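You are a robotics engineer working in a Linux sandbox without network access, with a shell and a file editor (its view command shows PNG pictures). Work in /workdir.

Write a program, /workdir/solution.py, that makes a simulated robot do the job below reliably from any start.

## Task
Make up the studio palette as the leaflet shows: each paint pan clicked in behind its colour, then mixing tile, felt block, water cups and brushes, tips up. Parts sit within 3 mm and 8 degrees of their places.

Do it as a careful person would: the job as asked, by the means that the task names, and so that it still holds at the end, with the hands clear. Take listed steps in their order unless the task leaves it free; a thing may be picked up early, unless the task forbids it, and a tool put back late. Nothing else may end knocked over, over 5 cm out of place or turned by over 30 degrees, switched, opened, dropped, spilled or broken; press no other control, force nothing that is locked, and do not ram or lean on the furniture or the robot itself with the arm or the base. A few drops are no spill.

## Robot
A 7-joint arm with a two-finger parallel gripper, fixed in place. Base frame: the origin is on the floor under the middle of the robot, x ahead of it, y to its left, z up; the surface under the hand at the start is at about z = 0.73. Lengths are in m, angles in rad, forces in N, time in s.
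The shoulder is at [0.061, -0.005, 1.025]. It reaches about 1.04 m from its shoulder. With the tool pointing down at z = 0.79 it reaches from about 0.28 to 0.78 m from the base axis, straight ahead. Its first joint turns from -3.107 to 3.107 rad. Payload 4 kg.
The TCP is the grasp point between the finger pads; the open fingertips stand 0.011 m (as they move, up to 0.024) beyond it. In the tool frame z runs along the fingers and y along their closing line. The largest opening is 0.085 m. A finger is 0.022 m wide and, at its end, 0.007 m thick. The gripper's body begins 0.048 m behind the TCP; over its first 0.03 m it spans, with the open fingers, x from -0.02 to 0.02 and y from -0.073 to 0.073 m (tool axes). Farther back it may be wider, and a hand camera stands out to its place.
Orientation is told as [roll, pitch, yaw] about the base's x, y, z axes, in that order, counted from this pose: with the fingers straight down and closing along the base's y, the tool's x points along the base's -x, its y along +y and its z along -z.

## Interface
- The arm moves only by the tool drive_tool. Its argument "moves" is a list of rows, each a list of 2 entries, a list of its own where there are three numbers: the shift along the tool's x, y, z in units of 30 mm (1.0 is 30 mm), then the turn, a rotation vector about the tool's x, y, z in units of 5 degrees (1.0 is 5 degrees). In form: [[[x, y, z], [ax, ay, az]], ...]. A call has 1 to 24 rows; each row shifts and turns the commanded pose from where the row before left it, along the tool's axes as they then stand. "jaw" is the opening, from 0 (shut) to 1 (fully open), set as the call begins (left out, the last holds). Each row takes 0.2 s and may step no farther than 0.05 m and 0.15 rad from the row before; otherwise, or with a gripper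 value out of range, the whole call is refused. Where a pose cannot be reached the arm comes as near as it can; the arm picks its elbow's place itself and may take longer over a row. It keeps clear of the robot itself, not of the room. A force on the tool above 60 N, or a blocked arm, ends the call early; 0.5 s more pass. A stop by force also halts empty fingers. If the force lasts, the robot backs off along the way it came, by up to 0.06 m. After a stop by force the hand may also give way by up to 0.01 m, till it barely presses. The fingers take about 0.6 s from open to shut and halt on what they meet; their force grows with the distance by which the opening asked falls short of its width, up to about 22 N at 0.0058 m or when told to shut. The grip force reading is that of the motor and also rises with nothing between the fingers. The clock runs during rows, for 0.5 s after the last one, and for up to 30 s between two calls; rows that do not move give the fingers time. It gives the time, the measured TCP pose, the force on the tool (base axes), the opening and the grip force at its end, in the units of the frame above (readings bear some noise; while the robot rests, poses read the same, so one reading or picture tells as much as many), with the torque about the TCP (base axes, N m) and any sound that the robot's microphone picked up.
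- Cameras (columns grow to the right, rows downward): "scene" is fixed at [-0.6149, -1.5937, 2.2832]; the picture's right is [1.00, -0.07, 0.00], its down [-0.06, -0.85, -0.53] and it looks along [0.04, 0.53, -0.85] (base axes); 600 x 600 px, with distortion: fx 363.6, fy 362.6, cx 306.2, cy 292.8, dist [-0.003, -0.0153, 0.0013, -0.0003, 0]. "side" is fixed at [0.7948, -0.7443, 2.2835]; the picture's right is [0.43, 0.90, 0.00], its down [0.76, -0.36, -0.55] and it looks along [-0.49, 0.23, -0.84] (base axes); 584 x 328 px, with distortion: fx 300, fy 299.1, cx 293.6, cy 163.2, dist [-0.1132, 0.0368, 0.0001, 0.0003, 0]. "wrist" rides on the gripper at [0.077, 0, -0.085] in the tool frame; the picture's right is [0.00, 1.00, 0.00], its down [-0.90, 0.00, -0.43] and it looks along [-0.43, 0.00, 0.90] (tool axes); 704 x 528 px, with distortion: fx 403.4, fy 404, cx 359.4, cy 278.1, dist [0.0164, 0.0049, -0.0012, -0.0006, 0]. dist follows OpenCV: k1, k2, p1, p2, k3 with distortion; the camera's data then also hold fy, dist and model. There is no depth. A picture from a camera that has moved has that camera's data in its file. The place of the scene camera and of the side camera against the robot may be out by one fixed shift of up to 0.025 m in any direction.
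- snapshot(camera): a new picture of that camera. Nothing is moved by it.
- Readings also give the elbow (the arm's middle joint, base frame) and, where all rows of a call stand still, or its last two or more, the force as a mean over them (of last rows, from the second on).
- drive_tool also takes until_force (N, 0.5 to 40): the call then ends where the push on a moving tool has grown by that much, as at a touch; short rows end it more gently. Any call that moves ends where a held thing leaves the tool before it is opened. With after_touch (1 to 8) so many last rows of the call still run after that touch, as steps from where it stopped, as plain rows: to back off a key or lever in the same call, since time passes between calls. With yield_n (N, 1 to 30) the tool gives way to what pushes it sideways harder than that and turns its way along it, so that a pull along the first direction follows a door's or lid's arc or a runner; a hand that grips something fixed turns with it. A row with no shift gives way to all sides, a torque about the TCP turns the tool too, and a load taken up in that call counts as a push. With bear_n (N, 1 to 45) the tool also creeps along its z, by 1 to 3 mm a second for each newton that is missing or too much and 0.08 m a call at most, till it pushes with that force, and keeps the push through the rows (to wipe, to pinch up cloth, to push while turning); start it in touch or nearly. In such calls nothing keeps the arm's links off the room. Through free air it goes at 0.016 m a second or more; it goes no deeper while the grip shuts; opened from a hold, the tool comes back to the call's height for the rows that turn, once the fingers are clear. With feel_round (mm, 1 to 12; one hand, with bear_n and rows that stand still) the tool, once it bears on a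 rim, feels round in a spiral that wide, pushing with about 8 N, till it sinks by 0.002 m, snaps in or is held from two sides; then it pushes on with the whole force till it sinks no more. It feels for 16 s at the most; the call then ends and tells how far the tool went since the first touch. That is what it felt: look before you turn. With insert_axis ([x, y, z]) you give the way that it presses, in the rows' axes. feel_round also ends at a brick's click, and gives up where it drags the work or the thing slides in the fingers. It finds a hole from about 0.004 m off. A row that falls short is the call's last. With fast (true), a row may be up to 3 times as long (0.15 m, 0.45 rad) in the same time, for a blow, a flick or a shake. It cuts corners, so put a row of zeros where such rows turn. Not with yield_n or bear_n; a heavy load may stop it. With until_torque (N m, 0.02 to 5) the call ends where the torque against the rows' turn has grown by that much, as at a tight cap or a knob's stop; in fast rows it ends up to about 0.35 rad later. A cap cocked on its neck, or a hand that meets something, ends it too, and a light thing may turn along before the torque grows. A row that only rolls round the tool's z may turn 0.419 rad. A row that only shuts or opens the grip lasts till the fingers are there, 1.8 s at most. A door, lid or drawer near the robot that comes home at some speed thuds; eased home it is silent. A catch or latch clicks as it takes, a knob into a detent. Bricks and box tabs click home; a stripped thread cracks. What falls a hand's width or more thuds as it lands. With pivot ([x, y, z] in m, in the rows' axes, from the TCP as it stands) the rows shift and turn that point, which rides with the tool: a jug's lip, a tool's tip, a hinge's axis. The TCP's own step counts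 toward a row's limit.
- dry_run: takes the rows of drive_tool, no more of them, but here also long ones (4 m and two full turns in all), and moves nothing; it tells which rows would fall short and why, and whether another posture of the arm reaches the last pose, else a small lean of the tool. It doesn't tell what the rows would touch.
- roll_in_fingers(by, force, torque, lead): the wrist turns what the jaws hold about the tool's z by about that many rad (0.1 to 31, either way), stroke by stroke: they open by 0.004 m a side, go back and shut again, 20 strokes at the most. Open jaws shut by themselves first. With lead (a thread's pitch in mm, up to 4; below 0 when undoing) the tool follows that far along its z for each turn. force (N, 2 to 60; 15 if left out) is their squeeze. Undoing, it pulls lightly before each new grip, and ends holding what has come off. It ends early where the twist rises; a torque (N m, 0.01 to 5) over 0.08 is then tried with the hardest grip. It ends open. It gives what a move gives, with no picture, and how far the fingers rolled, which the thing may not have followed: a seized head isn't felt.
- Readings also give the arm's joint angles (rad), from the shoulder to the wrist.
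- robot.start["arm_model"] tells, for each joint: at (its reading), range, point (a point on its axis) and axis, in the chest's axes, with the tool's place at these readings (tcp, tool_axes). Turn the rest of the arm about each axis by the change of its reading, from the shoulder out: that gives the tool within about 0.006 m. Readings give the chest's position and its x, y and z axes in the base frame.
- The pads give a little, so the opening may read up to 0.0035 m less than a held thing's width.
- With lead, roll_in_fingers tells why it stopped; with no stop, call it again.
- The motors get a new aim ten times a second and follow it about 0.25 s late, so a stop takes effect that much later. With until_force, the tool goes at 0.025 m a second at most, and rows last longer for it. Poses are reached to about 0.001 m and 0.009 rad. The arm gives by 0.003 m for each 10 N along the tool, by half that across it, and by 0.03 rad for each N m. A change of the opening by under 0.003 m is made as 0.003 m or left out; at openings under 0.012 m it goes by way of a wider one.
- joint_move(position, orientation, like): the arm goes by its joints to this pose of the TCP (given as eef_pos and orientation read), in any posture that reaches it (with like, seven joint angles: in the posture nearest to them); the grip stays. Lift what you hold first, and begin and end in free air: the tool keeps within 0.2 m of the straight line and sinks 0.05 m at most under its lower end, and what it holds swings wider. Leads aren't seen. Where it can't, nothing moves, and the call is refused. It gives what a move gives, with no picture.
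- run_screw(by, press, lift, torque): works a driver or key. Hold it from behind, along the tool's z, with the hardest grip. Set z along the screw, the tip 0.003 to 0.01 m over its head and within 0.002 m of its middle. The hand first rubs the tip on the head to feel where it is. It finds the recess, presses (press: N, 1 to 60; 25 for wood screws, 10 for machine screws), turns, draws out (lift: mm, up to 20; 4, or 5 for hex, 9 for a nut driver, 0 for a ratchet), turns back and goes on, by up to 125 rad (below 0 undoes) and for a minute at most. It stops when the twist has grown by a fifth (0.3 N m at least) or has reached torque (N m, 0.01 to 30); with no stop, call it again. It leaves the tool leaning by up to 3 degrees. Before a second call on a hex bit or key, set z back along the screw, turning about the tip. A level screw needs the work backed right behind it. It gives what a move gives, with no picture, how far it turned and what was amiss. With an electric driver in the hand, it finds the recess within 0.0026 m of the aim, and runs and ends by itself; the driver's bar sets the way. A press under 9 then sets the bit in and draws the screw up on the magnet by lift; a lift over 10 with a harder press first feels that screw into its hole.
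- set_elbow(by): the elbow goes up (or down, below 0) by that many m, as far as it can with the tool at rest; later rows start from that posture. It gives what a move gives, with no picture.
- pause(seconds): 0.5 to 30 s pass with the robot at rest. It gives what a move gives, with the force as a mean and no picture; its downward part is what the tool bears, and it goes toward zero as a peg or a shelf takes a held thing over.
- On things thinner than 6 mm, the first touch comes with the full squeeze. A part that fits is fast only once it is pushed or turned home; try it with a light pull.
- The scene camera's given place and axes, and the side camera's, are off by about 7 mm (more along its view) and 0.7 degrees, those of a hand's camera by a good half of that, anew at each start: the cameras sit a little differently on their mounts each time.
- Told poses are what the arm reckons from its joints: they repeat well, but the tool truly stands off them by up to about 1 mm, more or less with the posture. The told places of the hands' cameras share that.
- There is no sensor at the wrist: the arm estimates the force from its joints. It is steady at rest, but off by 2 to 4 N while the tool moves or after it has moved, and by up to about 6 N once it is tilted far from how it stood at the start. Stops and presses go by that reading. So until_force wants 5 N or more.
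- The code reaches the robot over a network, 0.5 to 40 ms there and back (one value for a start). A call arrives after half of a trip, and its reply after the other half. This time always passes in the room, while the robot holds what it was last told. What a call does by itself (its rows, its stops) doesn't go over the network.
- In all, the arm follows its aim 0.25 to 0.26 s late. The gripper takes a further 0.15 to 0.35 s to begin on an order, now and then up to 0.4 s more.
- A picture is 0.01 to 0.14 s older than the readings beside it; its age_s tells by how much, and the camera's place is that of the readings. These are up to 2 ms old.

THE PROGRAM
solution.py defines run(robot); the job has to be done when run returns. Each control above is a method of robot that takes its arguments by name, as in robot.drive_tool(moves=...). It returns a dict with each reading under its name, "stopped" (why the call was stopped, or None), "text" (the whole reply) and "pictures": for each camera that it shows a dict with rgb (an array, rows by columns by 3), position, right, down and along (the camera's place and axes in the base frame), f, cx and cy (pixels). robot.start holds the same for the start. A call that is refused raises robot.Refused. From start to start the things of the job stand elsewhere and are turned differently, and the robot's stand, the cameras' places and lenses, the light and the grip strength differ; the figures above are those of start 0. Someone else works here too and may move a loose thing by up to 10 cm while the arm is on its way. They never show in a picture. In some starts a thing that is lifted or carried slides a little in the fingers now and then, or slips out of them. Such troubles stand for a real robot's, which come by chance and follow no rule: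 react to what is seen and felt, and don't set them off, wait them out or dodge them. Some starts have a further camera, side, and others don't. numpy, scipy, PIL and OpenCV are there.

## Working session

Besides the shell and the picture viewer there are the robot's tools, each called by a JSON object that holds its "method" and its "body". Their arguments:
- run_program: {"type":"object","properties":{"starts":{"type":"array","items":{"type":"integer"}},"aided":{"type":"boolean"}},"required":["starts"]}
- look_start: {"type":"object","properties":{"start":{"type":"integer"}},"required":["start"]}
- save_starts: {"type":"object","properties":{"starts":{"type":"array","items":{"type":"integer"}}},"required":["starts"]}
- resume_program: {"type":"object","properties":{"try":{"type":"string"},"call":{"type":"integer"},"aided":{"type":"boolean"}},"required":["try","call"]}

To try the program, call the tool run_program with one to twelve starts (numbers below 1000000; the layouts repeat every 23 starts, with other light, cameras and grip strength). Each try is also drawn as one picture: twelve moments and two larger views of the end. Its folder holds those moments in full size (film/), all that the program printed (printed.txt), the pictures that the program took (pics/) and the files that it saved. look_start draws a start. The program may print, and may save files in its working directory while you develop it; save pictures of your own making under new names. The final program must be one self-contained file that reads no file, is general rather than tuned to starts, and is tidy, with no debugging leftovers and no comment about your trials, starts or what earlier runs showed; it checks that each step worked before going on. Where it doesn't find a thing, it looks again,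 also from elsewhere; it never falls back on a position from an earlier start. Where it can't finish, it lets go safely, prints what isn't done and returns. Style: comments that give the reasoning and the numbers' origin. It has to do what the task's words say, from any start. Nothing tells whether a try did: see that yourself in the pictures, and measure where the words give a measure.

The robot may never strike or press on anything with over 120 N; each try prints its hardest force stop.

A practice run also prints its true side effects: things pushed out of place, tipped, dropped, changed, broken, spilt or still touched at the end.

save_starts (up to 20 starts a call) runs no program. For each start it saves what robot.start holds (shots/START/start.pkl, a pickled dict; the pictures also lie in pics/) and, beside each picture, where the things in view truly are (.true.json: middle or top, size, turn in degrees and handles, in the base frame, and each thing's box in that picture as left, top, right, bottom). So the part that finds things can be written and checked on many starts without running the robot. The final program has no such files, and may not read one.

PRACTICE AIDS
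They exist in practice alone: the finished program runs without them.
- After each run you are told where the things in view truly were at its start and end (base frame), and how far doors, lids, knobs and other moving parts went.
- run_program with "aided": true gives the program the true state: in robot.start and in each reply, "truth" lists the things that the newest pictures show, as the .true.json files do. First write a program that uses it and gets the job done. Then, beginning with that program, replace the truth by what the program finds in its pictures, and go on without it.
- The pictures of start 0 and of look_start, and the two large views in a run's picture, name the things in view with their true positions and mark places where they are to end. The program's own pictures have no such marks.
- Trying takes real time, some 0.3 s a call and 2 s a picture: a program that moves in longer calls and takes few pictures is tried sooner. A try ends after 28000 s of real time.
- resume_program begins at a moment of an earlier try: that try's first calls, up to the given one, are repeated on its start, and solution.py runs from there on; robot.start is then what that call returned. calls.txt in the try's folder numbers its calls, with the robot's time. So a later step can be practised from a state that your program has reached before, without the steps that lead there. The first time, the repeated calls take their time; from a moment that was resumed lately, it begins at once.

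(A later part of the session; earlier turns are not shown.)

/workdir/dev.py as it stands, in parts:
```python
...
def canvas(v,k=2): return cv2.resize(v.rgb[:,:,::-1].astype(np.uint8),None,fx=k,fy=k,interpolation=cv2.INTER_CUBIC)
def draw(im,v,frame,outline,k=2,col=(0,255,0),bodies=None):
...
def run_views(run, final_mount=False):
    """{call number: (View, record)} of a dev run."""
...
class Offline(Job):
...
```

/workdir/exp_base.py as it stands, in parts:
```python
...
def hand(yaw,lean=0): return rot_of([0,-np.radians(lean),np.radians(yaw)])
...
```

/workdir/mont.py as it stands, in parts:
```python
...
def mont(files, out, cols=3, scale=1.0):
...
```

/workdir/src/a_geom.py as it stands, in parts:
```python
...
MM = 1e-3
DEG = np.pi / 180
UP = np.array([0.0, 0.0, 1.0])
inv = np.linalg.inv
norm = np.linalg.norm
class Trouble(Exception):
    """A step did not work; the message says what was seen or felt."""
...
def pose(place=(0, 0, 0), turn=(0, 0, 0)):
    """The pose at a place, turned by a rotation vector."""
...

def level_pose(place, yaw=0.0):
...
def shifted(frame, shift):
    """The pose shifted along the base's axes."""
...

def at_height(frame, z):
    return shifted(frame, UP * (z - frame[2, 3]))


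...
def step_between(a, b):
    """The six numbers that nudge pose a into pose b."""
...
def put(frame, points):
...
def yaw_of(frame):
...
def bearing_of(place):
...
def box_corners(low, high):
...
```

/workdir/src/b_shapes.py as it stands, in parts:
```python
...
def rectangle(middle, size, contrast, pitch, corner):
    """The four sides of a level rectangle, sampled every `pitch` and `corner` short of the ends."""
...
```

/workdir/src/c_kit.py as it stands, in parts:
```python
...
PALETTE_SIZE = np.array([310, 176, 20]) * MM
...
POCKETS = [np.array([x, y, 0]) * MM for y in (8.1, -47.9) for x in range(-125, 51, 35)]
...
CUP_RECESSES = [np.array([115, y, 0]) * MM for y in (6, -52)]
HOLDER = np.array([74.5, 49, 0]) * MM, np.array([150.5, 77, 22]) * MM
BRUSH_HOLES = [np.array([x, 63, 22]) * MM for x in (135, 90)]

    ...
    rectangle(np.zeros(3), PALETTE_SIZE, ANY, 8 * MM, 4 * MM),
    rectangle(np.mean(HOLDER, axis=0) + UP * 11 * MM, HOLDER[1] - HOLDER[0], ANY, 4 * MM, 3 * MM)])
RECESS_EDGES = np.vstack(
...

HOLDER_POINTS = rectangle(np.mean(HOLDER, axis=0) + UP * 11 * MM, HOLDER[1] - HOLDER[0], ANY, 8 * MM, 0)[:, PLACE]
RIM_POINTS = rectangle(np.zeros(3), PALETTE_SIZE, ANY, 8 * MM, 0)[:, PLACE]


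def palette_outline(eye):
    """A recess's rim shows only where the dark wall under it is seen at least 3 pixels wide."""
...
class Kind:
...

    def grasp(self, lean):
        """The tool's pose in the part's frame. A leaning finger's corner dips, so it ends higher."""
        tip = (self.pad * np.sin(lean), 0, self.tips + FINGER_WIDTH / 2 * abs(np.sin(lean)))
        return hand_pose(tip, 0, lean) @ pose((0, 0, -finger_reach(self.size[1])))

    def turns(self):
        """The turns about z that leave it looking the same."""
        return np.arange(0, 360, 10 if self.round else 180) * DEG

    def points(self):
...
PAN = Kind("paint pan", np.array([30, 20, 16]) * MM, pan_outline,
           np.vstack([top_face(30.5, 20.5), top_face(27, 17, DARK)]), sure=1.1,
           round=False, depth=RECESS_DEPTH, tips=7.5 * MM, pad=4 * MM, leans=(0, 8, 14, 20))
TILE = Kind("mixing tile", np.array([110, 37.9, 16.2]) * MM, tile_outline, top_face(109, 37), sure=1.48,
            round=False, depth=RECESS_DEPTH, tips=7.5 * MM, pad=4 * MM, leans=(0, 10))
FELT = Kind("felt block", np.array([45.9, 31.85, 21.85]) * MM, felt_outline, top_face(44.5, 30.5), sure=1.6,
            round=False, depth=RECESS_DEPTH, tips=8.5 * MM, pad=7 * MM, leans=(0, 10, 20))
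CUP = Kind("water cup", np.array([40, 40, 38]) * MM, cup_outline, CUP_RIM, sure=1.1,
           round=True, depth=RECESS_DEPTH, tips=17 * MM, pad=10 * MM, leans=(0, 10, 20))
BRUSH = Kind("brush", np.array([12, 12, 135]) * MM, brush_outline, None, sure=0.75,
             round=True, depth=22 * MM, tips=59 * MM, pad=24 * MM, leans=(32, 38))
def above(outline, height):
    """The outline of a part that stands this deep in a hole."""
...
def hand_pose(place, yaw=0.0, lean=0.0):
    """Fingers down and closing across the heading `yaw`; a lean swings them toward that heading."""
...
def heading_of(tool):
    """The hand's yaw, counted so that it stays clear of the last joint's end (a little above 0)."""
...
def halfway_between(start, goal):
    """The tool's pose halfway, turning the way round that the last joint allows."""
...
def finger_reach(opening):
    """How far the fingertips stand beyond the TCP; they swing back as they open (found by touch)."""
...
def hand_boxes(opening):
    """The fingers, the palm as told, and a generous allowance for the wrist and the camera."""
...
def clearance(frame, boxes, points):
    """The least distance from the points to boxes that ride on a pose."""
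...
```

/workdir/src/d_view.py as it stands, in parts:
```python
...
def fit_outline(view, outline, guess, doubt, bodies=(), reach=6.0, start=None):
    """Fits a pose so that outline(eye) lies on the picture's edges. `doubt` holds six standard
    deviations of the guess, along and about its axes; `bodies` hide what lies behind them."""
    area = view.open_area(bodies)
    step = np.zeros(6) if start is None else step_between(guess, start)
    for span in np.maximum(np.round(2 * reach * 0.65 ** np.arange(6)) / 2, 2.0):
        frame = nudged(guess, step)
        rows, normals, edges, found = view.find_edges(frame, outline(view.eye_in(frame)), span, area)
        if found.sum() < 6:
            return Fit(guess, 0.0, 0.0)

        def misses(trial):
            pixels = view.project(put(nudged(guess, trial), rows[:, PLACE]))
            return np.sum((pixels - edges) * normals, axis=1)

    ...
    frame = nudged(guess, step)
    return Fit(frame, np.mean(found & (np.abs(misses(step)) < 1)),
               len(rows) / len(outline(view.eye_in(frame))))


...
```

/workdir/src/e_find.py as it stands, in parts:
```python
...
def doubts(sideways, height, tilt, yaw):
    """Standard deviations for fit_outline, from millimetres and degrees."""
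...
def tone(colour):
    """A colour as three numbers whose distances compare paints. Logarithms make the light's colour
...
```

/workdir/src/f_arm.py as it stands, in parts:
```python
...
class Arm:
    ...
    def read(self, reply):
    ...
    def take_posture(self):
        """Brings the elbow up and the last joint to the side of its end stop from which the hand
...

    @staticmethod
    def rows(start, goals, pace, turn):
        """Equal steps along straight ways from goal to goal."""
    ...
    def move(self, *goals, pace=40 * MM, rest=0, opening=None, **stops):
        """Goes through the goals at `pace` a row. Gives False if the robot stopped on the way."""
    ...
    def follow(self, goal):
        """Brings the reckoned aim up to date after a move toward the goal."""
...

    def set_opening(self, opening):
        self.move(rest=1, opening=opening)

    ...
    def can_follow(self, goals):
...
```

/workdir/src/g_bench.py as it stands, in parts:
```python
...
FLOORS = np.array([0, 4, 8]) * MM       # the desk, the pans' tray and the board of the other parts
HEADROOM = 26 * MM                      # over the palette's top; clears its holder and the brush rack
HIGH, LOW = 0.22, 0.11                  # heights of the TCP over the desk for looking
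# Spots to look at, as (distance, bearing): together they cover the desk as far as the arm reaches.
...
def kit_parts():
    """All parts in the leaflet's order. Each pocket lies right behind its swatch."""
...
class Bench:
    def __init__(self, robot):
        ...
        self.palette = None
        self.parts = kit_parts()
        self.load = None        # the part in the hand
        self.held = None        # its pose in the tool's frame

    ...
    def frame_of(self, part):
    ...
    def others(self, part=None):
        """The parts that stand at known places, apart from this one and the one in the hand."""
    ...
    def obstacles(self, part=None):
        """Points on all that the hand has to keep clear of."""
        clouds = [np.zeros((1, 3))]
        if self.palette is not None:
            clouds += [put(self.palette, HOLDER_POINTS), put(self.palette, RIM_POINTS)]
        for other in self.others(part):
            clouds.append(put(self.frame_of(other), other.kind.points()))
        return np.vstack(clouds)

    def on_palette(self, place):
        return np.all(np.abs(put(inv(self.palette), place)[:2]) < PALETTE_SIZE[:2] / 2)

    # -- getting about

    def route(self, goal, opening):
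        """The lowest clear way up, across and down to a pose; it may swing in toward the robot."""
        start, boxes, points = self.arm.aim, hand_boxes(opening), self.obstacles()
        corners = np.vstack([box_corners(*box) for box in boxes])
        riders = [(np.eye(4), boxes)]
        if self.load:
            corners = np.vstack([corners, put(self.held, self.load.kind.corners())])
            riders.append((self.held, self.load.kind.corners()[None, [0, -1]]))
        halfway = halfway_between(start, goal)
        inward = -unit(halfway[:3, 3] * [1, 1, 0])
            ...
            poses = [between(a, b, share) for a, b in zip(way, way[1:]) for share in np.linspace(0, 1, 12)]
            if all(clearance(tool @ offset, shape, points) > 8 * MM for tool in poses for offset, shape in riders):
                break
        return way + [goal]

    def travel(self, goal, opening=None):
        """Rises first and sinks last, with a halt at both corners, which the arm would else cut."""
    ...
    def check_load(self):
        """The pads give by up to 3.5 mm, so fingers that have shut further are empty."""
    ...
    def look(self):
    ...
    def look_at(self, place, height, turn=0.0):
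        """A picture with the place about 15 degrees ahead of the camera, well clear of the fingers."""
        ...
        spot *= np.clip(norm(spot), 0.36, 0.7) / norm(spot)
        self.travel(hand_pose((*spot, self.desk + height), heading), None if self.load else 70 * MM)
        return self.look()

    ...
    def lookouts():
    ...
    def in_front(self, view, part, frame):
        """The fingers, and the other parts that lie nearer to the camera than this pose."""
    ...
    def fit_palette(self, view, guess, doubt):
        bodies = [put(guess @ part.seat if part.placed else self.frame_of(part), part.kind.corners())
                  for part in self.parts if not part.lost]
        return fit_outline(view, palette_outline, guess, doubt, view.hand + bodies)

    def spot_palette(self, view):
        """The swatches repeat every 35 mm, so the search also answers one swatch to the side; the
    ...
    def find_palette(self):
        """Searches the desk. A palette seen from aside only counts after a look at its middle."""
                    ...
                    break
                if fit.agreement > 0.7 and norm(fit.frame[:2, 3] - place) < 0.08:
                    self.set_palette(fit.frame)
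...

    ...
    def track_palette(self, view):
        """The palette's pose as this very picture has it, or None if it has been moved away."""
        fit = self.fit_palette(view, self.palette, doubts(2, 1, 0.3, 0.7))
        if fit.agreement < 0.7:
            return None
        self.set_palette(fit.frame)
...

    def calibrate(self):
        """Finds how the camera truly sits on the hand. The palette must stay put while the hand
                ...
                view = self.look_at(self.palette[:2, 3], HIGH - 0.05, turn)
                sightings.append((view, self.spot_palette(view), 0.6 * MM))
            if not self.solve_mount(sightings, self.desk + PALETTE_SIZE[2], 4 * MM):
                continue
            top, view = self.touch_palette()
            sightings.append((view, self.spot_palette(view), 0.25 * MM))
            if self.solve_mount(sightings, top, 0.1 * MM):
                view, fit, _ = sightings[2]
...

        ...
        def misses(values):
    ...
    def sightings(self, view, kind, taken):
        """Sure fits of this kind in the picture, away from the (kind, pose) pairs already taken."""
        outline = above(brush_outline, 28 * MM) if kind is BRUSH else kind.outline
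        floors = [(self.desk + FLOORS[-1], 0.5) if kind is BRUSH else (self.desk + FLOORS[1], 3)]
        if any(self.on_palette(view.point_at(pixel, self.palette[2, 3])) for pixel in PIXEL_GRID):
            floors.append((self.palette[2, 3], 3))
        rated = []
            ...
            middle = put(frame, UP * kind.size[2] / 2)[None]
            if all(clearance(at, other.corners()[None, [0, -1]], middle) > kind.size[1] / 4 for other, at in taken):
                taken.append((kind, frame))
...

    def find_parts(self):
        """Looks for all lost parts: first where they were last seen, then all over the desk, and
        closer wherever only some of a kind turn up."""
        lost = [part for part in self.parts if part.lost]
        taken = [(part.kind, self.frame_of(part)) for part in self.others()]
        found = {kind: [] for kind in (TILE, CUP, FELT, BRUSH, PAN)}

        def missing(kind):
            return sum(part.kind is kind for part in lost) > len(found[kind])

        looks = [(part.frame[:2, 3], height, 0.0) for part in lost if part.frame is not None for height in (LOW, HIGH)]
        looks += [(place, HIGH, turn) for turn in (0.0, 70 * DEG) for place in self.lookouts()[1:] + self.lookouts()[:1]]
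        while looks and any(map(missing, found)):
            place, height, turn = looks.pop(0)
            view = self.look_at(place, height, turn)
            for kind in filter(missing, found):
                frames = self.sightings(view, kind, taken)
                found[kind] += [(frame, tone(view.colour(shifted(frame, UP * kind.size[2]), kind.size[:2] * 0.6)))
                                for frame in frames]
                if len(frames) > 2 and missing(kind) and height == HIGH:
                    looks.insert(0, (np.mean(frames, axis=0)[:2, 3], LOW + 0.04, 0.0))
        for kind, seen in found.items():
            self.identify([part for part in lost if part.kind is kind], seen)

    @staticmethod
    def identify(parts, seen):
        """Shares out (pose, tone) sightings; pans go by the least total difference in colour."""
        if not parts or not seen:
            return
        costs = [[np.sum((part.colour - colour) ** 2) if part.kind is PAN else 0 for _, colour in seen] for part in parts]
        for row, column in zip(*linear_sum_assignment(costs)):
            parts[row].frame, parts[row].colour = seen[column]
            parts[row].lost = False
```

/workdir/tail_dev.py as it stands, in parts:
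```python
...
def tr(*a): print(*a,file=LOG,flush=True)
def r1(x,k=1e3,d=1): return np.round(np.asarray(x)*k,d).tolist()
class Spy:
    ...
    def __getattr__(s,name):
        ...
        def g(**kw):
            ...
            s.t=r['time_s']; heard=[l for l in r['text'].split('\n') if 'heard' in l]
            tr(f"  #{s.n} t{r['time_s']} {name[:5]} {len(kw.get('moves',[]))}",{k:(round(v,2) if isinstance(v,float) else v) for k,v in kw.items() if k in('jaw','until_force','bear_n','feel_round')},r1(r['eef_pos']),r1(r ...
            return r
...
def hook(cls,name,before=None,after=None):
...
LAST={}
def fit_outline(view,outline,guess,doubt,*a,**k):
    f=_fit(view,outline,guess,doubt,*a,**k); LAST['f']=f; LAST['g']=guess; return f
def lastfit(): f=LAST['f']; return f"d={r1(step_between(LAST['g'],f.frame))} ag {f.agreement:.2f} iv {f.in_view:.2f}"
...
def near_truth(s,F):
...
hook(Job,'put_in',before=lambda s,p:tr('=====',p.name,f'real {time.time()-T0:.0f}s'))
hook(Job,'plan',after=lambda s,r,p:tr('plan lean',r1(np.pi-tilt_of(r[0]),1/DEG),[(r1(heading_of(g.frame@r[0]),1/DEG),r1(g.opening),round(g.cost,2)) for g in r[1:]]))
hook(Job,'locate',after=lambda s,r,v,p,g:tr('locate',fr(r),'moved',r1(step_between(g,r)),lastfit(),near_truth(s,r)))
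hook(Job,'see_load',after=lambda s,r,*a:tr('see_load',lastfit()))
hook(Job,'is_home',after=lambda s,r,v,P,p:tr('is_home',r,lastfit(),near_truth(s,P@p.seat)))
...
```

```bash
cd /workdir; cat > t8.py <<'E'
from dev import *
V=run_views('009_start0'); ims=[]
a,b=np.array([.7097,-.1958,.739]),np.array([.7036,-.2655,.739])
F=level_pose((a+b)/2,np.arctan2(*(a-b)[1::-1]))
for n in [34,50]+[k for k,(v,r) in V.items() if r['load'] is None and abs(v.tool[1,3]+.23)<.07 and k>300][:4]:
    v,rec=V[n]; im=canvas(v,1)
    draw(im,v,F,lambda e:rectangle(UP*.026,(.110,.024),ANY,.004,0),1)
    ims.append(im); print(n)
mont(ims,'v/a.png',3,.9)
E
python t8.py
```

```text
34
50
313
327
341
```

View /workdir/v/a.png

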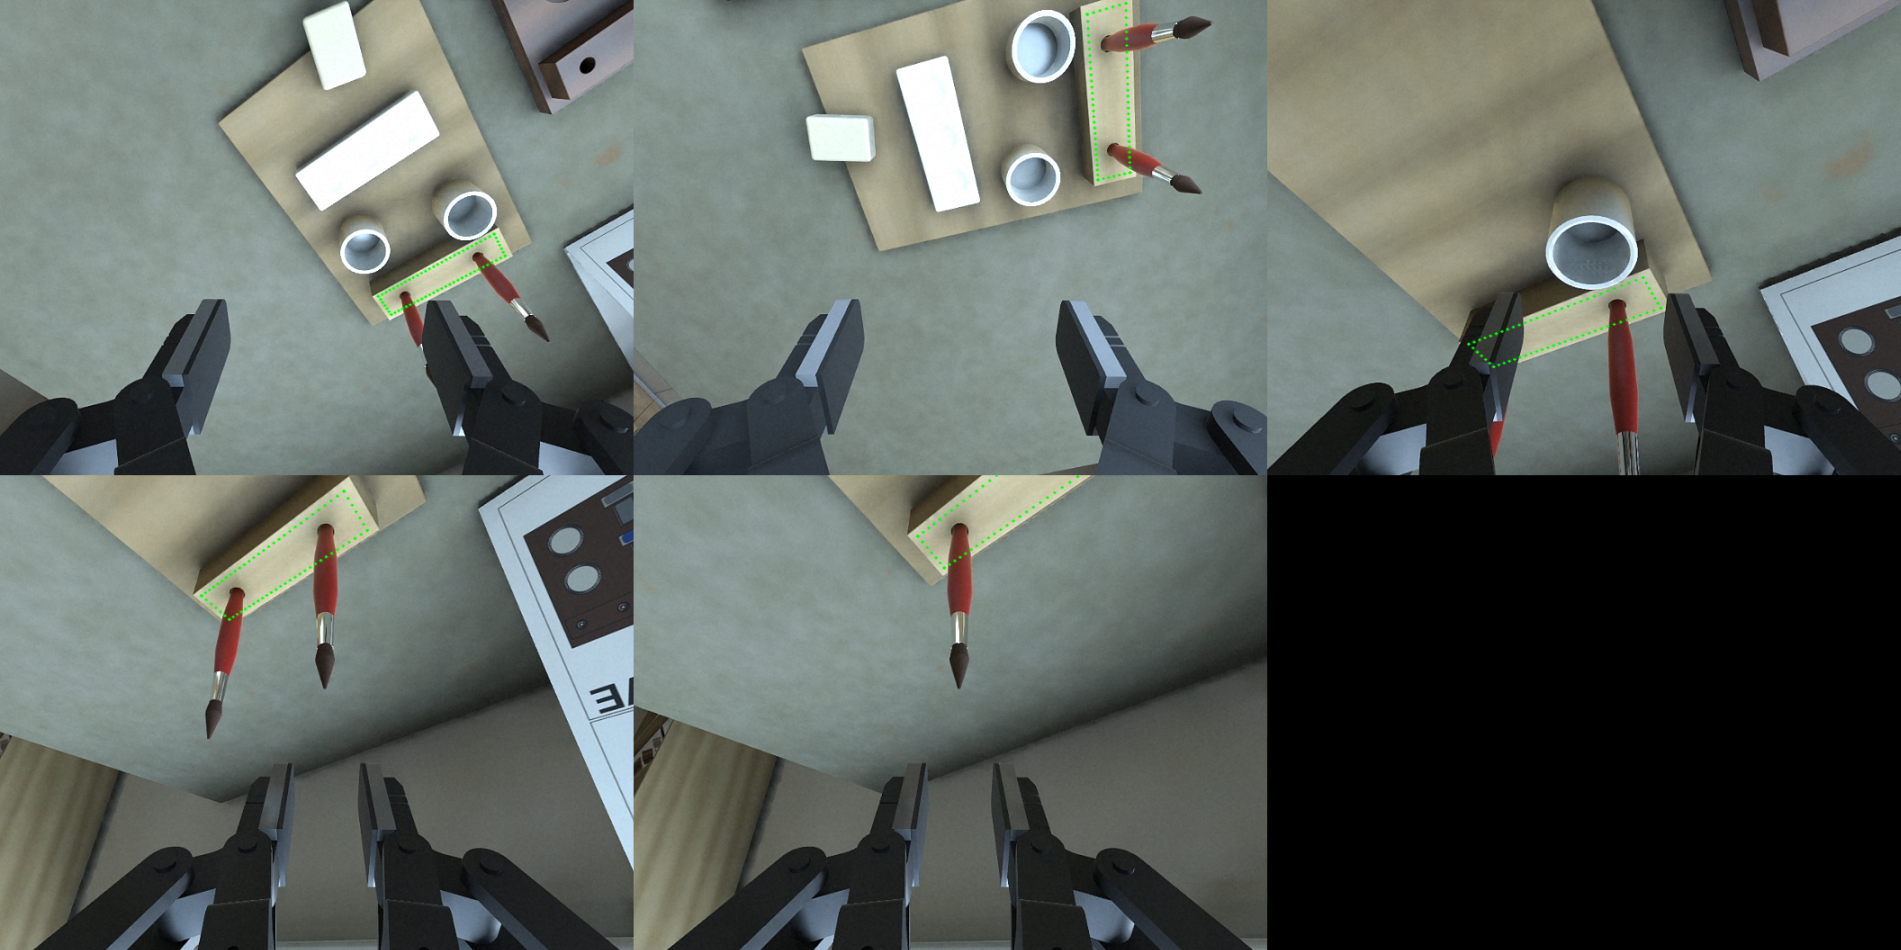

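```bash
cd /workdir; python - <<'E'
import re
def sub(f,a,b):
    s=open(f).read(); assert s.count(a)==1,(f,a,s.count(a)); open(f,'w').write(s.replace(a,b))
k='src/c_kit.py'
sub(k,'''

HOLDER_POINTS = rectangle(np.mean(HOLDER, axis=0) + UP * 11 * MM, HOLDER[1] - HOLDER[0], ANY, 8 * MM, 0)[:, PLACE]
RIM_POINTS = rectangle(np.zeros(3), PALETTE_SIZE, ANY, 8 * MM, 0)[:, PLACE]
''','''
# Top edges for keeping the hand clear: of the palette, and of the rack in which the brushes wait.
PALETTE_POINTS = rectangle(np.zeros(3), PALETTE_SIZE, ANY, 8 * MM, 0)[:, PLACE]
HOLDER_POINTS = rectangle(HOLDER_TOP, HOLDER_SIZE, ANY, 8 * MM, 0)[:, PLACE]
RACK_HEIGHT, RACK_PITCH = 26 * MM, 70 * MM
RACK_POINTS = rectangle(UP * RACK_HEIGHT, (120 * MM, 30 * MM), ANY, 8 * MM, 0)[:, PLACE]
''')
sub(k,'''HOLDER = np.array([74.5, 49, 0]) * MM, np.array([150.5, 77, 22]) * MM
''','''HOLDER_TOP, HOLDER_SIZE = np.array([112.5, 63, 22]) * MM, np.array([76, 28, 22]) * MM
''')
sub(k,'''    rectangle(np.mean(HOLDER, axis=0) + UP * 11 * MM, HOLDER[1] - HOLDER[0], ANY, 4 * MM, 3 * MM)])''','''    rectangle(HOLDER_TOP, HOLDER_SIZE, ANY, 4 * MM, 3 * MM)])''')
d='src/d_view.py'
sub(d,'''np.mean(found & (np.abs(misses(step)) < 1)),''','''np.mean(found / (1 + misses(step) ** 4)),''')
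g='src/g_bench.py'
sub(g,'''HIGH, LOW = 0.22, 0.11 ''','''HIGH, LOW = 0.22, 0.15 ''')
sub(g,'''        self.parts = kit_parts()
''','''        self.rack = None
        self.parts = kit_parts()
''')
sub(g,'''        if self.palette is not None:
            clouds += [put(self.palette, HOLDER_POINTS), put(self.palette, RIM_POINTS)]
        for other in self.others(part):
            clouds.append(put(self.frame_of(other), other.kind.points()))
        return np.vstack(clouds)
''','''        if self.palette is not None:
            clouds += [put(self.palette, HOLDER_POINTS), put(self.palette, PALETTE_POINTS)]
        if self.rack is not None:
            clouds.append(put(self.rack, RACK_POINTS))
        for other in self.parts:
            if other.frame is not None and other not in (part, self.load):
                clouds.append(put(self.frame_of(other), other.kind.points()))
        return np.vstack(clouds)
''')
sub(g,'''        self.travel(hand_pose((*spot, self.desk + height), heading), None if self.load else 70 * MM)
''','''        tool = hand_pose((*spot, self.desk + height), heading)
        while not self.is_clear(tool, 70 * MM, self.obstacles()):
            tool = shifted(tool, UP * 20 * MM)
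        self.travel(tool, None if self.load else 70 * MM)
''')
sub(g,'''    def route(self, goal, opening):
        """The lowest clear way up, across and down to a pose; it may swing in toward the robot."""
        start, boxes, points = self.arm.aim, hand_boxes(opening), self.obstacles()
        corners = np.vstack([box_corners(*box) for box in boxes])
        riders = [(np.eye(4), boxes)]
        if self.load:
            corners = np.vstack([corners, put(self.held, self.load.kind.corners())])
            riders.append((self.held, self.load.kind.corners()[None, [0, -1]]))
''','''    def is_clear(self, tool, opening, points):
        """Whether the hand and its load keep 8 mm from the points."""
        riders = [(tool, hand_boxes(opening))]
        if self.load:
            riders.append((tool @ self.held, self.load.kind.box()))
        return all(clearance(frame, boxes, points) > 8 * MM for frame, boxes in riders)

    def route(self, goal, opening):
        """The lowest clear way up, across and down to a pose; it may swing in toward the robot."""
        start, points = self.arm.aim, self.obstacles()
        corners = np.vstack([box_corners(*box) for box in hand_boxes(opening)])
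        if self.load:
            corners = np.vstack([corners, put(self.held, self.load.kind.corners())])
''')
sub(g,'''            if all(clearance(tool @ offset, shape, points) > 8 * MM for tool in poses for offset, shape in riders):
''','''            if all(self.is_clear(tool, opening, points) for tool in poses):
''')
sub(k,'''    def grasp(self, lean):''','''    def box(self):
        return self.corners()[None, [0, -1]]

    def grasp(self, lean):''')
sub(g,'''other.corners()[None, [0, -1]]''','other.box()')
sub(g,'''        bodies = [put(guess @ part.seat if part.placed else self.frame_of(part), part.kind.corners())
                  for part in self.parts if not part.lost]
''','''        bodies = [put(guess @ part.seat if part.placed else self.frame_of(part), part.kind.corners())
                  for part in self.parts if not part.lost]
''')
sub(g,'''                if fit.agreement > 0.7 and norm''','''                if fit.agreement > 0.75 and norm''')
sub(g,'''        if fit.agreement < 0.7:
            return None''','''        if fit.agreement < 0.75:
            return None''')
sub(g,'''                sightings.append((view, self.spot_palette(view), 0.6 * MM))
''','''                sightings.append((view, self.spot_palette(view), 0.6 * MM))
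''')
sub(g,'''            sightings.append((view, self.spot_palette(view), 0.25 * MM))
''','''            sightings.append((view, self.fit_palette(view, self.palette, doubts(3, 5, 0.6, 1)), 0.25 * MM))
''')
sub(g,'''else (self.desk + FLOORS[1], 3)]''','''else (self.desk + FLOORS[1], 1.5)]''')
sub(g,'''floors.append((self.palette[2, 3], 3))''','''floors.append((self.palette[2, 3], 1.5))''')
s=open(g).read(); a=s.index('    def find_parts'); b=s.index('    @staticmethod\n    def identify')
s=s[:a]+'''    def find_parts(self):
        """Looks for all lost parts: first where they were last seen, then all over the desk. The
        pans stand together and so do the rest, so a look that shows only some of a group is
        followed by two more at that spot, from other sides."""
        lost = [part for part in self.parts if part.lost]
        taken = [(part.kind, self.frame_of(part)) for part in self.others()]
        found = {kind: [] for kind in (TILE, CUP, FELT, BRUSH, PAN)}

        def missing(kind):
            return sum(part.kind is kind for part in lost) > len(found[kind])

        def closer(frames):
            place = np.mean(frames, axis=0)[:2, 3]
            return [(place, HIGH, 70 * DEG, False), (place, LOW, 0.0, False)]

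        seen_at = [part.frame for part in lost if part.frame is not None]
        looks = [(np.mean(seen_at, axis=0)[:2, 3], HIGH, 0.0, False)] + closer(seen_at) if seen_at else []
        places = self.lookouts()[1:] + self.lookouts()[:1]
        looks += [(place, HIGH, turn, True) for turn in (0.0, 70 * DEG) for place in places]
        while looks and any(map(missing, found)):
            place, height, turn, follow_up = looks.pop(0)
            view = self.look_at(place, height, turn)
            for group in ([TILE, CUP, FELT, BRUSH], [PAN]):
                new = []
                for kind in filter(missing, group):
                    frames = self.sightings(view, kind, taken)
                    found[kind] += [(frame, view.tone_of(kind, frame)) for frame in frames]
                    new += frames
                if follow_up and new and any(map(missing, group)):
                    looks[:0] = closer(new)
        for kind, seen in found.items():
            self.identify([part for part in lost if part.kind is kind], seen)
        if len(found[BRUSH]) == 2:
            one, other = (frame[:3, 3] for frame, _ in found[BRUSH])
            if abs(norm(one - other) - RACK_PITCH) < 10 * MM:
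                self.rack = level_pose((one + other) / 2, bearing_of(one - other))

'''+s[b:]
s=s.replace('view.tone_of(kind, frame)','top_tone(view, kind, frame)')
open(g,'w').write(s)
open('src/e_find.py','a').write('''def top_tone(view, kind, frame):
    return tone(view.colour(frame @ pose(UP * kind.size[2]), 0.6 * kind.size[:2]))


''')
E
cat > src/h_job.py <<'E'
# ---------------------------------------------------------------------------
# The job

@dataclass
class Grip:
    """One way to have the fingers round a part: by which turn of it, and how far open."""
    turn: np.ndarray
    opening: float
    cost: float


class Job(Bench):
    def best_grips(self, part, frame, grasp):
        """The ways to hold a part that stands at a pose, the best first: with room all the way
        down, short of the arm's full stretch, and with the camera on the robot's side."""
        kind, points, grips = part.kind, self.obstacles(part), []
        points = points[norm(points[:, :2] - frame[:2, 3], axis=1) < 0.2]
        for turn, gap in itertools.product(kind.turns(), (12 * MM, 6 * MM)):
            tool, opening = frame @ turn @ grasp, kind.size[1] + gap
            twist = heading_of(tool) - bearing_of(tool[:3, 3])
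            stretch = self.arm.stretch(shifted(tool, UP * kind.size[2]))
            if not -205 * DEG < twist < 20 * DEG or stretch > 0.99:
                continue
            room = min((clearance(shifted(tool, UP * rise), hand_boxes(opening), points)
                        for rise in np.arange(0, 0.1, 0.02) if len(points)), default=1)
            if room > 1 * MM:
                cost = (max(0, 1 - room / (10 * MM)) ** 2 * 8 + (gap < 10 * MM) + max(0, stretch - 0.94) * 60
                        + abs(twist + 25 * DEG) / (90 * DEG))
                grips.append(Grip(turn, opening, cost))
        return sorted(grips, key=lambda grip: grip.cost)

    def can_visit(self, *tools):
        """Whether the arm can come down on these poses, one after the other."""
        way = []
        for before, tool in zip((self.arm.aim,) + tools, tools):
            over = shifted(tool, UP * 0.05)
            way += [shifted(halfway_between(before, tool), UP * 0.05), over, tool, over]
        return self.arm.can_follow(way)

    def plan(self, part):
        """The grasp, and the grips for taking the part and for leaving it, that the arm can follow."""
        plans, seat = [], self.palette @ part.seat
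        for lean in part.kind.leans:
            grasp = part.kind.grasp(lean * DEG)
            for take, leave in itertools.product(self.best_grips(part, part.frame, grasp)[:4],
                                                 self.best_grips(part, seat, grasp)[:4]):
                plans.append((take.cost + leave.cost + lean / 25, grasp, take, leave))
        for _, grasp, take, leave in sorted(plans, key=lambda plan: plan[0])[:12]:
            if self.can_visit(part.frame @ take.turn @ grasp, seat @ leave.turn @ grasp):
                return grasp, take, leave
        raise Trouble(f"the hand has no way to {part.name}")

    def lose(self, part, why):
        """Parts of one kind look alike, so when one is astray all the loose ones are sought anew."""
        for other in self.parts:
            other.lost |= other.kind is part.kind and not other.placed
        return Trouble(f"{part.name} {why}")

    def locate(self, view, part, guess):
        """The part's exact pose. Its size in the picture tells which floor it stands on."""
        kind, eye = part.kind, view.camera[:3, 3]
        outline = above(brush_outline, RACK_HEIGHT + 2 * MM) if kind is BRUSH else kind.outline
        bodies = self.in_front(view, part, guess)
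        rough = fit_outline(view, outline, guess, doubts(4, 2, 0.3, 5), bodies, reach=10).frame
        floors = [self.palette[2, 3]] if self.on_palette(guess[:3, 3]) else self.desk + FLOORS
        fits = []
        for floor in floors[-1:] if kind is BRUSH else floors:
            sight = put(rough, UP * kind.size[2] / 2) - eye
            start = level_pose(rough[:3, 3] + sight * (floor - rough[2, 3]) / sight[2], yaw_of(rough))
            fits.append(fit_outline(view, outline, start, doubts(3, 0.3, 0.2, 3), bodies, reach=3))
        fit = max(fits, key=lambda fit: fit.agreement)
        if fit.agreement < 0.7 or fit.in_view < 0.4:
            raise self.lose(part, "is not where it was seen")
        if kind is PAN:
            colour = top_tone(view, kind, fit.frame)
            if min(self.parts[:len(POCKETS)], key=lambda pan: norm(pan.colour - colour)) is not part:
                raise self.lose(part, "has another colour than before")
        return level_pose(fit.frame[:3, 3], yaw_of(fit.frame))

    def take(self, part, grasp, grip):
        """Looks at the part from just above, since it may have been moved, and grips it."""
        arm, kind = self.arm, part.kind
        self.travel(shifted(part.frame @ grip.turn @ grasp, kind.rise()), grip.opening)
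        part.frame = self.locate(self.look(), part, part.frame @ grip.turn)
        tool = part.frame @ grasp
        if not arm.move(shifted(tool, 0.9 * kind.rise()), tool, pace=5 * MM, until_force=8):
            raise self.lose(part, "was not reached: the fingers met something on their way down")
        arm.set_opening(0)
        if abs(arm.opening - kind.size[1]) > 3.5 * MM:
            arm.set_opening(grip.opening)
            raise self.lose(part, "is not between the fingers")
        # The closing fingers have centred it between them.
        self.load, self.held = part, inv(arm.tool) @ part.frame
        self.held[1, 3] = 0

    def see_load(self, view):
        """Refits the part in the hand. The pads leave it free to slide and to pitch only; if it has
        done so by much, the fit is begun from many such poses."""
        kind, frame = self.load.kind, self.frame_of(self.load)
        fit = fit_outline(view, kind.outline, frame, doubts(1.2, 0.4, 0.6, 0.6), view.hand)
        if fit.agreement < 0.85:
            tips = put(self.arm.tool, UP * (finger_reach(self.arm.opening) - kind.pad))
            axis = self.arm.tool[:3, 1]
            doubt = np.array([5 * MM, 1 * MM, 3 * MM, 0.01, 0.15, 0.01])
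            fits = [fit_outline(view, kind.outline, shifted(turned_about(frame, tips, axis * pitch * DEG), -UP * drop * MM),
                                doubt, view.hand) for pitch in (0, -12, 12) for drop in (0, 4, 8)]
            best = max(fits, key=lambda fit: fit.agreement)
            fit = best if best.agreement > fit.agreement + 0.08 else fit
        if fit.agreement < 0.6:
            raise Trouble(f"{self.load.name} cannot be made out between the fingers")
        self.held = inv(view.tool) @ fit.frame

    def lower_into(self, goal):
        """Lowers the load into a recess and tells whether it went in. A pocket leaves less than
        0.5 mm on each side, which is about the arm's scatter, so the load may have to feel its way."""
        arm, depth = self.arm, self.load.kind.depth
        home = goal @ inv(self.held)

        def is_in():
            self.check_load()
            return self.frame_of(self.load)[2, 3] - goal[2, 3] < depth - 3.2 * MM

        if arm.move(*(shifted(home, UP * (depth + gap)) for gap in (8 * MM, 3 * MM)), pace=5 * MM, until_force=8):
            arm.move(shifted(home, -UP * 5 * MM), pace=1.2 * MM, until_force=6)
        if not is_in() and self.frame_of(self.load)[2, 3] - goal[2, 3] < depth + 3 * MM:
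            arm.feel_round()
        return is_in()

    def insert(self, part, grasp, grip):
        """Carries the part to its place and puts it in. Part and palette are measured in the same
        picture, so the camera's errors cancel. Gives the grip with which that was done."""
        for _ in range(5):
            seat = self.palette @ part.seat @ grip.turn
            self.travel(shifted(seat @ inv(self.held), UP * (part.kind.depth + HEADROOM)))
            view = self.look()
            palette = self.track_palette(view)
            if palette is None:
                self.find_palette()
                seat = self.palette @ part.seat
                grip = next((grip for grip in self.best_grips(part, seat, grasp)[:8]
                             if self.can_visit(seat @ grip.turn @ grasp)), None)
                if grip is None:
                    break
                continue
            self.see_load(view)
            seat = palette @ part.seat @ grip.turn
            if self.lower_into(level_pose(seat[:3, 3], yaw_of(seat))):
                return grip
        raise Trouble(f"{part.name} does not go into its place")

    def let_go(self, opening):
        """Opens the fingers and rises clear of the part."""
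        part, part.frame, self.load = self.load, self.frame_of(self.load), None
        self.arm.set_opening(opening)
        self.arm.move(shifted(self.arm.aim, part.kind.rise()), pace=15 * MM, rest=1)

    def put_back(self):
        """Sets the load down where it was taken from."""
        part = self.load
        tool = part.frame @ inv(self.held)
        self.travel(shifted(tool, UP * (RACK_HEIGHT + 6 * MM)))
        self.arm.move(shifted(tool, -UP * 8 * MM), pace=2 * MM, until_force=6)
        self.check_load()
        self.let_go(part.kind.size[1] + 8 * MM)
        part.lost = True

    def press(self):
        """Pushes straight down; push fits want up to 24 N, and the arm gives 0.55 mm for each."""
        self.arm.move(shifted(self.arm.aim, -UP * 18 * MM), pace=1.5 * MM, until_force=27)

    def press_from_above(self, part):
        opening = 14 * MM
        top, grasp = self.palette @ part.seat @ pose(UP * PAN.size[2]), hand_pose(UP * finger_reach(opening))
        tool = top @ self.best_grips(part, top, grasp)[0].turn @ grasp
        self.travel(shifted(tool, UP * 17 * MM), opening)
        self.arm.move(shifted(tool, -UP * 4 * MM), pace=2 * MM, until_force=6)
        self.press()

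    def is_home(self, view, palette, part):
        seat = palette @ part.seat
        fit = fit_outline(view, above(part.kind.outline, part.kind.depth + MM), seat,
                          doubts(1.5, 1.5, 1, 3), self.in_front(view, part, seat))
        off = step_between(seat, fit.frame)
        return fit.agreement > 0.6 and norm(off[:2]) < 2.5 * MM and off[2] < 3 * MM

    def put_in(self, part):
        arm = self.arm
        grasp, take, leave = self.plan(part)
        self.take(part, grasp, take)
        clicks = arm.clicks
        leave = self.insert(part, grasp, leave)
        if part.kind is PAN and arm.clicks == clicks:
            self.press()
        self.let_go(leave.opening)
        view = self.look()
        palette = self.track_palette(view)
        if palette is None or not self.is_home(view, palette, part):
            part.lost = True
            raise Trouble(f"{part.name} is not in its place")
        part.placed = True
        for _ in range(2):
            if part.kind is PAN and arm.clicks == clicks:
                self.press_from_above(part)

    def work(self):
        self.arm.take_posture()
        self.calibrate()
        self.find_parts()
        for part in self.parts:
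            for _ in range(4):
                try:
                    if self.load:
                        self.put_back()
                    if part.lost:
                        self.find_parts()
                    if not part.lost:
                        self.put_in(part)
                    break
                except Trouble as trouble:
                    print(f"Trying again: {trouble}")
        self.look_at(self.palette[:2, 3], HIGH)


def run(robot):
    job = Job(robot)
    try:
        job.work()
    except Trouble as trouble:
        print(f"Stopped: {trouble}")
    undone = [part.name for part in job.parts if not part.placed]
    print("Not done: " + ", ".join(undone) if undone else "The palette is made up.")
E
python - <<'E'
def sub(f,a,b):
    s=open(f).read(); assert s.count(a)==1,(f,a,s.count(a)); open(f,'w').write(s.replace(a,b))
k='/workdir/src/c_kit.py'
sub(k,'''        return np.arange(0, 360, 10 if self.round else 180) * DEG
''','''        return [pose(turn=UP * angle * DEG) for angle in range(0, 360, 10 if self.round else 180)]

    def rise(self):
        """The lift from the grasp that brings the fingers 28 mm over its top."""
        return UP * (self.size[2] - self.tips + 28 * MM)
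''')
sub('/workdir/src/a_geom.py','''def at_height(''','''def turned_about(frame, point, turn):
    """The pose turned about a point by a rotation vector in the base's axes."""
    return pose(point, turn) @ pose(-point) @ frame


def at_height(''')
sub('/workdir/src/f_arm.py','''    def set_opening(''','''    def feel_round(self):
        """Bears down lightly and feels round in a small spiral until the load sinks."""
        self.read(self.robot.drive_tool(moves=[self.STILL] * 2, bear_n=9, feel_round=3,
                                        insert_axis=(-self.tool[2, :3]).tolist()))
        self.aim, self.aim_doubt = self.tool, 25 * self.SCATTER

    def set_opening(''')
t='/workdir/tail_dev.py'
sub(t,"[(r1(heading_of(g.frame@r[0]),1/DEG),r1(g.opening),round(g.cost,2)) for g in r[1:]]","[(r1(yaw_of(g.turn),1/DEG),r1(g.opening),r1(g.cost,1)) for g in r[1:]]")
sub(t,"(r['stopped'] or '')[:90]","(r['stopped'] or '').replace('the force on the tool changed by as much as was asked','touch').split('; the commanded')[0][:120]")
sub(t,"""    LAST['g']=guess""" if 0 else "LAST['g']=guess; return f","LAST['g']=guess; LAST.setdefault('all',[]).append(round(float(f.agreement),2)); return f")
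sub(t,"""r1(step_between(g,r)),lastfit(),""","""r1(step_between(g,r)),LAST['all'][-4:],""")
sub(t,"""hook(Job,'see_load',after=lambda s,r,*a:tr('see_load',lastfit()))""","""def b4(s,v): J['held']=s.held; J['n']=len(LAST['all'])
hook(Job,'see_load',before=b4,after=lambda s,r,*a:tr('see_load',r1(step_between(J['held'],s.held)),LAST['all'][J['n']:],near_truth(s,s.frame_of(s.load))))""")
E
python build.py tail_dev.py; python - <<'E'
import os; os.chdir('/workdir')
from dev import *
V=run_views('009_start0')
for n in (54,69,99,264,271,313,327):
    v,rec=V[n]; b=Offline(rec); b.rack=None
    p=next(p for p in b.parts if not p.placed)
    try: print(n,p.name,np.round(b.locate(v,p,p.frame)[:3,3]*1e3,1))
    except Trouble as t: print(n,t)
E
```

```text
54 paint pan 1 [643.8 360.4 734.8]
69 paint pan 2 [528.4 303.9 734.9]
99 paint pan 4 [586.1 360.3 734.9]
264 mixing tile is not where it was seen
271 mixing tile [ 583.6 -220.9  739. ]
313 water cup 2 [ 666.3 -184.1  739. ]
327 brush 1 [ 709.4 -195.   739. ]
```

{"method": "run_program", "body": {"starts": [1,2,3,4], "aided": true}}

```text
start 1: the program ran to its end; ended at 461 s after 293 calls; force stops 0; side effects: none; picture: runs/012_start1/film.png
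truly, at the start (base frame, m): studio palette middle [0.564, 0.071, 0.751], turned -87.0 degrees; water cup middle [0.602, -0.162, 0.757], turned -86.0 degrees; water cup middle [0.608, -0.242, 0.757], turned -86.0 degrees; mop brush middle [0.67, -0.232, 0.805], turned -86.0 degrees; mixing tile middle [0.544, -0.206, 0.746], turned -86.0 degrees; felt blotting block middle [0.473, -0.23, 0.749], turned -133.0 degrees; yellow paint pan middle [0.644, 0.36, 0.742], turned -90.0 degrees; orange paint pan middle [0.528, 0.304, 0.742], turned -90.0 degrees; red paint pan middle [0.702, 0.416, 0.742], turned -90.0 degrees; pink paint pan middle [0.586, 0.36, 0.742], turned -90.0 degrees; purple paint pan middle [0.702, 0.304, 0.742], turned -90.0 degrees; blue paint pan middle [0.528, 0.416, 0.742], turned -90.0 degrees; teal paint pan middle [0.586, 0.304, 0.742], turned -90.0 degrees; green paint pan middle [0.702, 0.36, 0.742], turned -90.0 degrees; brown paint pan middle [0.528, 0.36, 0.742], turned -90.0 degrees; black paint pan middle [0.644, 0.304, 0.742], turned -90.0 degrees
truly, at the end (base frame, m): studio palette middle [0.563, 0.071, 0.751], turned -86.0 degrees; water cup middle [0.576, -0.043, 0.763], turned -93.0 degrees; mop brush middle [0.634, -0.06, 0.817], turned -72.0 degrees; water cup middle [0.519, -0.047, 0.763], turned -99.0 degrees; mop brush middle [0.632, -0.015, 0.817], turned -71.0 degrees; mixing tile middle [0.618, 0.16, 0.752], turned -86.0 degrees; felt blotting block middle [0.625, 0.057, 0.755], turned -86.0 degrees; yellow paint pan middle [0.564, 0.196, 0.752], turned -86.0 degrees; orange paint pan middle [0.566, 0.162, 0.752], turned -87.0 degrees; red paint pan middle [0.568, 0.127, 0.752], turned -86.0 degrees; pink paint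 pan middle [0.57, 0.092, 0.752], turned -87.0 degrees; purple paint pan middle [0.572, 0.057, 0.752], turned -86.0 degrees; blue paint pan middle [0.574, 0.022, 0.752], turned -87.0 degrees; teal paint pan middle [0.508, 0.193, 0.752], turned -87.0 degrees; green paint pan middle [0.51, 0.158, 0.752], turned -87.0 degrees; brown paint pan middle [0.512, 0.123, 0.752], turned -86.0 degrees
The palette is made up.

start 2: the program ran to its end; ended at 502 s after 297 calls; force stops 0; side effects: none; picture: runs/012_start2/film.png
truly, at the start (base frame, m): studio palette middle [0.54, 0.071, 0.751], turned -88.0 degrees; water cup middle [0.629, -0.168, 0.757], turned -87.0 degrees; mop brush middle [0.692, -0.17, 0.805], turned -87.0 degrees; water cup middle [0.632, -0.248, 0.757], turned -87.0 degrees; mop brush middle [0.695, -0.24, 0.805], turned -87.0 degrees; mixing tile middle [0.57, -0.211, 0.746], turned -87.0 degrees; felt blotting block middle [0.511, -0.214, 0.749], turned -87.0 degrees; yellow paint pan middle [0.644, 0.36, 0.742], turned -90.0 degrees; orange paint pan middle [0.528, 0.304, 0.742], turned -90.0 degrees; red paint pan middle [0.702, 0.416, 0.742], turned -90.0 degrees; pink paint pan middle [0.586, 0.36, 0.742], turned -90.0 degrees; purple paint pan middle [0.702, 0.304, 0.742], turned -90.0 degrees; blue paint pan middle [0.528, 0.416, 0.742], turned -90.0 degrees; teal paint pan middle [0.586, 0.304, 0.742], turned -90.0 degrees; green paint pan middle [0.702, 0.36, 0.742], turned -90.0 degrees; brown paint pan middle [0.528, 0.36, 0.742], turned -90.0 degrees
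truly, at the end (base frame, m): studio palette middle [0.538, 0.071, 0.751], turned -88.0 degrees; water cup middle [0.548, -0.043, 0.763], turned -95.0 degrees; mop brush middle [0.606, -0.061, 0.817], turned -74.0 degrees; water cup middle [0.49, -0.046, 0.763], turned -109.0 degrees; mop brush middle [0.605, -0.016, 0.817], turned -74.0 degrees; mixing tile middle [0.594, 0.159, 0.752], turned -88.0 degrees; felt blotting block middle [0.598, 0.056, 0.755], turned -88.0 degrees; yellow paint pan middle [0.541, 0.197, 0.752], turned -88.0 degrees; orange paint pan middle [0.542, 0.162, 0.752], turned -88.0 degrees; red paint pan middle [0.543, 0.127, 0.752], turned -87.0 degrees; pink paint pan middle [0.545, 0.092, 0.752], turned -88.0 degrees; purple paint pan middle [0.546, 0.057, 0.752], turned -88.0 degrees; blue paint pan middle [0.548, 0.022, 0.752], turned -88.0 degrees; teal paint pan middle [0.485, 0.194, 0.752], turned -88.0 degrees; green paint pan middle [0.486, 0.159, 0.752], turned -88.0 degrees; brown paint pan middle [0.487, 0.124, 0.752], turned -88.0 degrees
The palette is made up.

start 3: the program ran to its end; ended at 463 s after 297 calls; force stops 0; side effects: none; picture: runs/012_start3/film.png
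truly, at the start (base frame, m): studio palette middle [0.542, 0.074, 0.751], turned -85.0 degrees; water cup middle [0.618, -0.171, 0.757], turned -78.0 degrees; mop brush middle [0.681, -0.164, 0.805], turned -78.0 degrees; water cup middle [0.648, -0.249, 0.757], turned -51.0 degrees; mop brush middle [0.695, -0.232, 0.805], turned -78.0 degrees; mixing tile middle [0.567, -0.223, 0.746], turned -78.0 degrees; felt blotting block middle [0.509, -0.235, 0.749], turned -78.0 degrees; yellow paint pan middle [0.644, 0.36, 0.742], turned -90.0 degrees; orange paint pan middle [0.528, 0.304, 0.742], turned -90.0 degrees; red paint pan middle [0.702, 0.416, 0.742], turned -90.0 degrees; pink paint pan middle [0.586, 0.36, 0.742], turned -90.0 degrees; purple paint pan middle [0.702, 0.304, 0.742], turned -90.0 degrees; blue paint pan middle [0.528, 0.416, 0.742], turned -90.0 degrees; teal paint pan middle [0.586, 0.304, 0.742], turned -90.0 degrees; green paint pan middle [0.702, 0.36, 0.742], turned -90.0 degrees; brown paint pan middle [0.528, 0.36, 0.742], turned -90.0 degrees
truly, at the end (base frame, m): studio palette middle [0.541, 0.074, 0.751], turned -85.0 degrees; water cup middle [0.557, -0.04, 0.763], turned -88.0 degrees; mop brush middle [0.616, -0.056, 0.817], turned -71.0 degrees; water cup middle [0.499, -0.045, 0.763], turned -74.0 degrees; mop brush middle [0.612, -0.011, 0.817], turned -64.0 degrees; mixing tile middle [0.594, 0.164, 0.752], turned -85.0 degrees; felt blotting block middle [0.603, 0.062, 0.755], turned -85.0 degrees; yellow paint pan middle [0.538, 0.199, 0.752], turned -85.0 degrees; orange paint pan middle [0.541, 0.164, 0.752], turned -85.0 degrees; red paint pan middle [0.544, 0.129, 0.752], turned -85.0 degrees; pink paint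 pan middle [0.547, 0.094, 0.752], turned -85.0 degrees; purple paint pan middle [0.55, 0.059, 0.752], turned -85.0 degrees; blue paint pan middle [0.554, 0.024, 0.752], turned -85.0 degrees; teal paint pan middle [0.482, 0.194, 0.752], turned -85.0 degrees; green paint pan middle [0.485, 0.159, 0.752], turned -85.0 degrees; brown paint pan middle [0.488, 0.124, 0.752], turned -85.0 degrees
The palette is made up.

start 4: the program ran to its end; ended at 510 s after 301 calls; force stops 0; side effects: none; picture: runs/012_start4/film.png
truly, at the start (base frame, m): studio palette middle [0.543, -0.034, 0.751], turned -91.0 degrees; water cup middle [0.649, -0.282, 0.757], turned -97.0 degrees; mop brush middle [0.711, -0.295, 0.805], turned -97.0 degrees; water cup middle [0.639, -0.362, 0.757], turned -97.0 degrees; mop brush middle [0.702, -0.364, 0.805], turned -97.0 degrees; mixing tile middle [0.583, -0.314, 0.746], turned -97.0 degrees; felt blotting block middle [0.509, -0.312, 0.749], turned 180.0 degrees; yellow paint pan middle [0.644, 0.26, 0.742], turned -90.0 degrees; orange paint pan middle [0.528, 0.204, 0.742], turned -90.0 degrees; red paint pan middle [0.702, 0.316, 0.742], turned -90.0 degrees; pink paint pan middle [0.586, 0.26, 0.742], turned -90.0 degrees; purple paint pan middle [0.702, 0.204, 0.742], turned -90.0 degrees; blue paint pan middle [0.528, 0.316, 0.742], turned -90.0 degrees; teal paint pan middle [0.586, 0.204, 0.742], turned -90.0 degrees; green paint pan middle [0.702, 0.26, 0.742], turned -90.0 degrees; brown paint pan middle [0.528, 0.26, 0.742], turned -90.0 degrees
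truly, at the end (base frame, m): studio palette middle [0.541, -0.035, 0.751], turned -90.0 degrees; water cup middle [0.547, -0.15, 0.763], turned -104.0 degrees; mop brush middle [0.604, -0.171, 0.817], turned -85.0 degrees; water cup middle [0.489, -0.15, 0.763], turned -111.0 degrees; mop brush middle [0.604, -0.126, 0.817], turned -86.0 degrees; mixing tile middle [0.602, 0.05, 0.752], turned -90.0 degrees; felt blotting block middle [0.602, -0.053, 0.755], turned -90.0 degrees; yellow paint pan middle [0.55, 0.09, 0.752], turned -90.0 degrees; orange paint pan middle [0.55, 0.055, 0.752], turned -90.0 degrees; red paint pan middle [0.549, 0.02, 0.752], turned -90.0 degrees; pink paint pan middle [0.549, -0.015, 0.752], turned -90.0 degrees; purple paint pan middle [0.549, -0.05, 0.752], turned -90.0 degrees; blue paint pan middle [0.549, -0.085, 0.752], turned -90.0 degrees; teal paint pan middle [0.494, 0.09, 0.752], turned -89.0 degrees; green paint pan middle [0.494, 0.055, 0.752], turned -90.0 degrees; brown paint pan middle [0.493, 0.02, 0.752], turned -90.0 degrees
The palette is made up.
```

```bash
cd /workdir; for d in runs/012*; do echo $d; tail -1 $d/trace.txt; done
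```

```text
runs/012_start1
end real 1058s
runs/012_start2
end real 1180s
runs/012_start3
end real 1074s
runs/012_start4
end real 1177s
```

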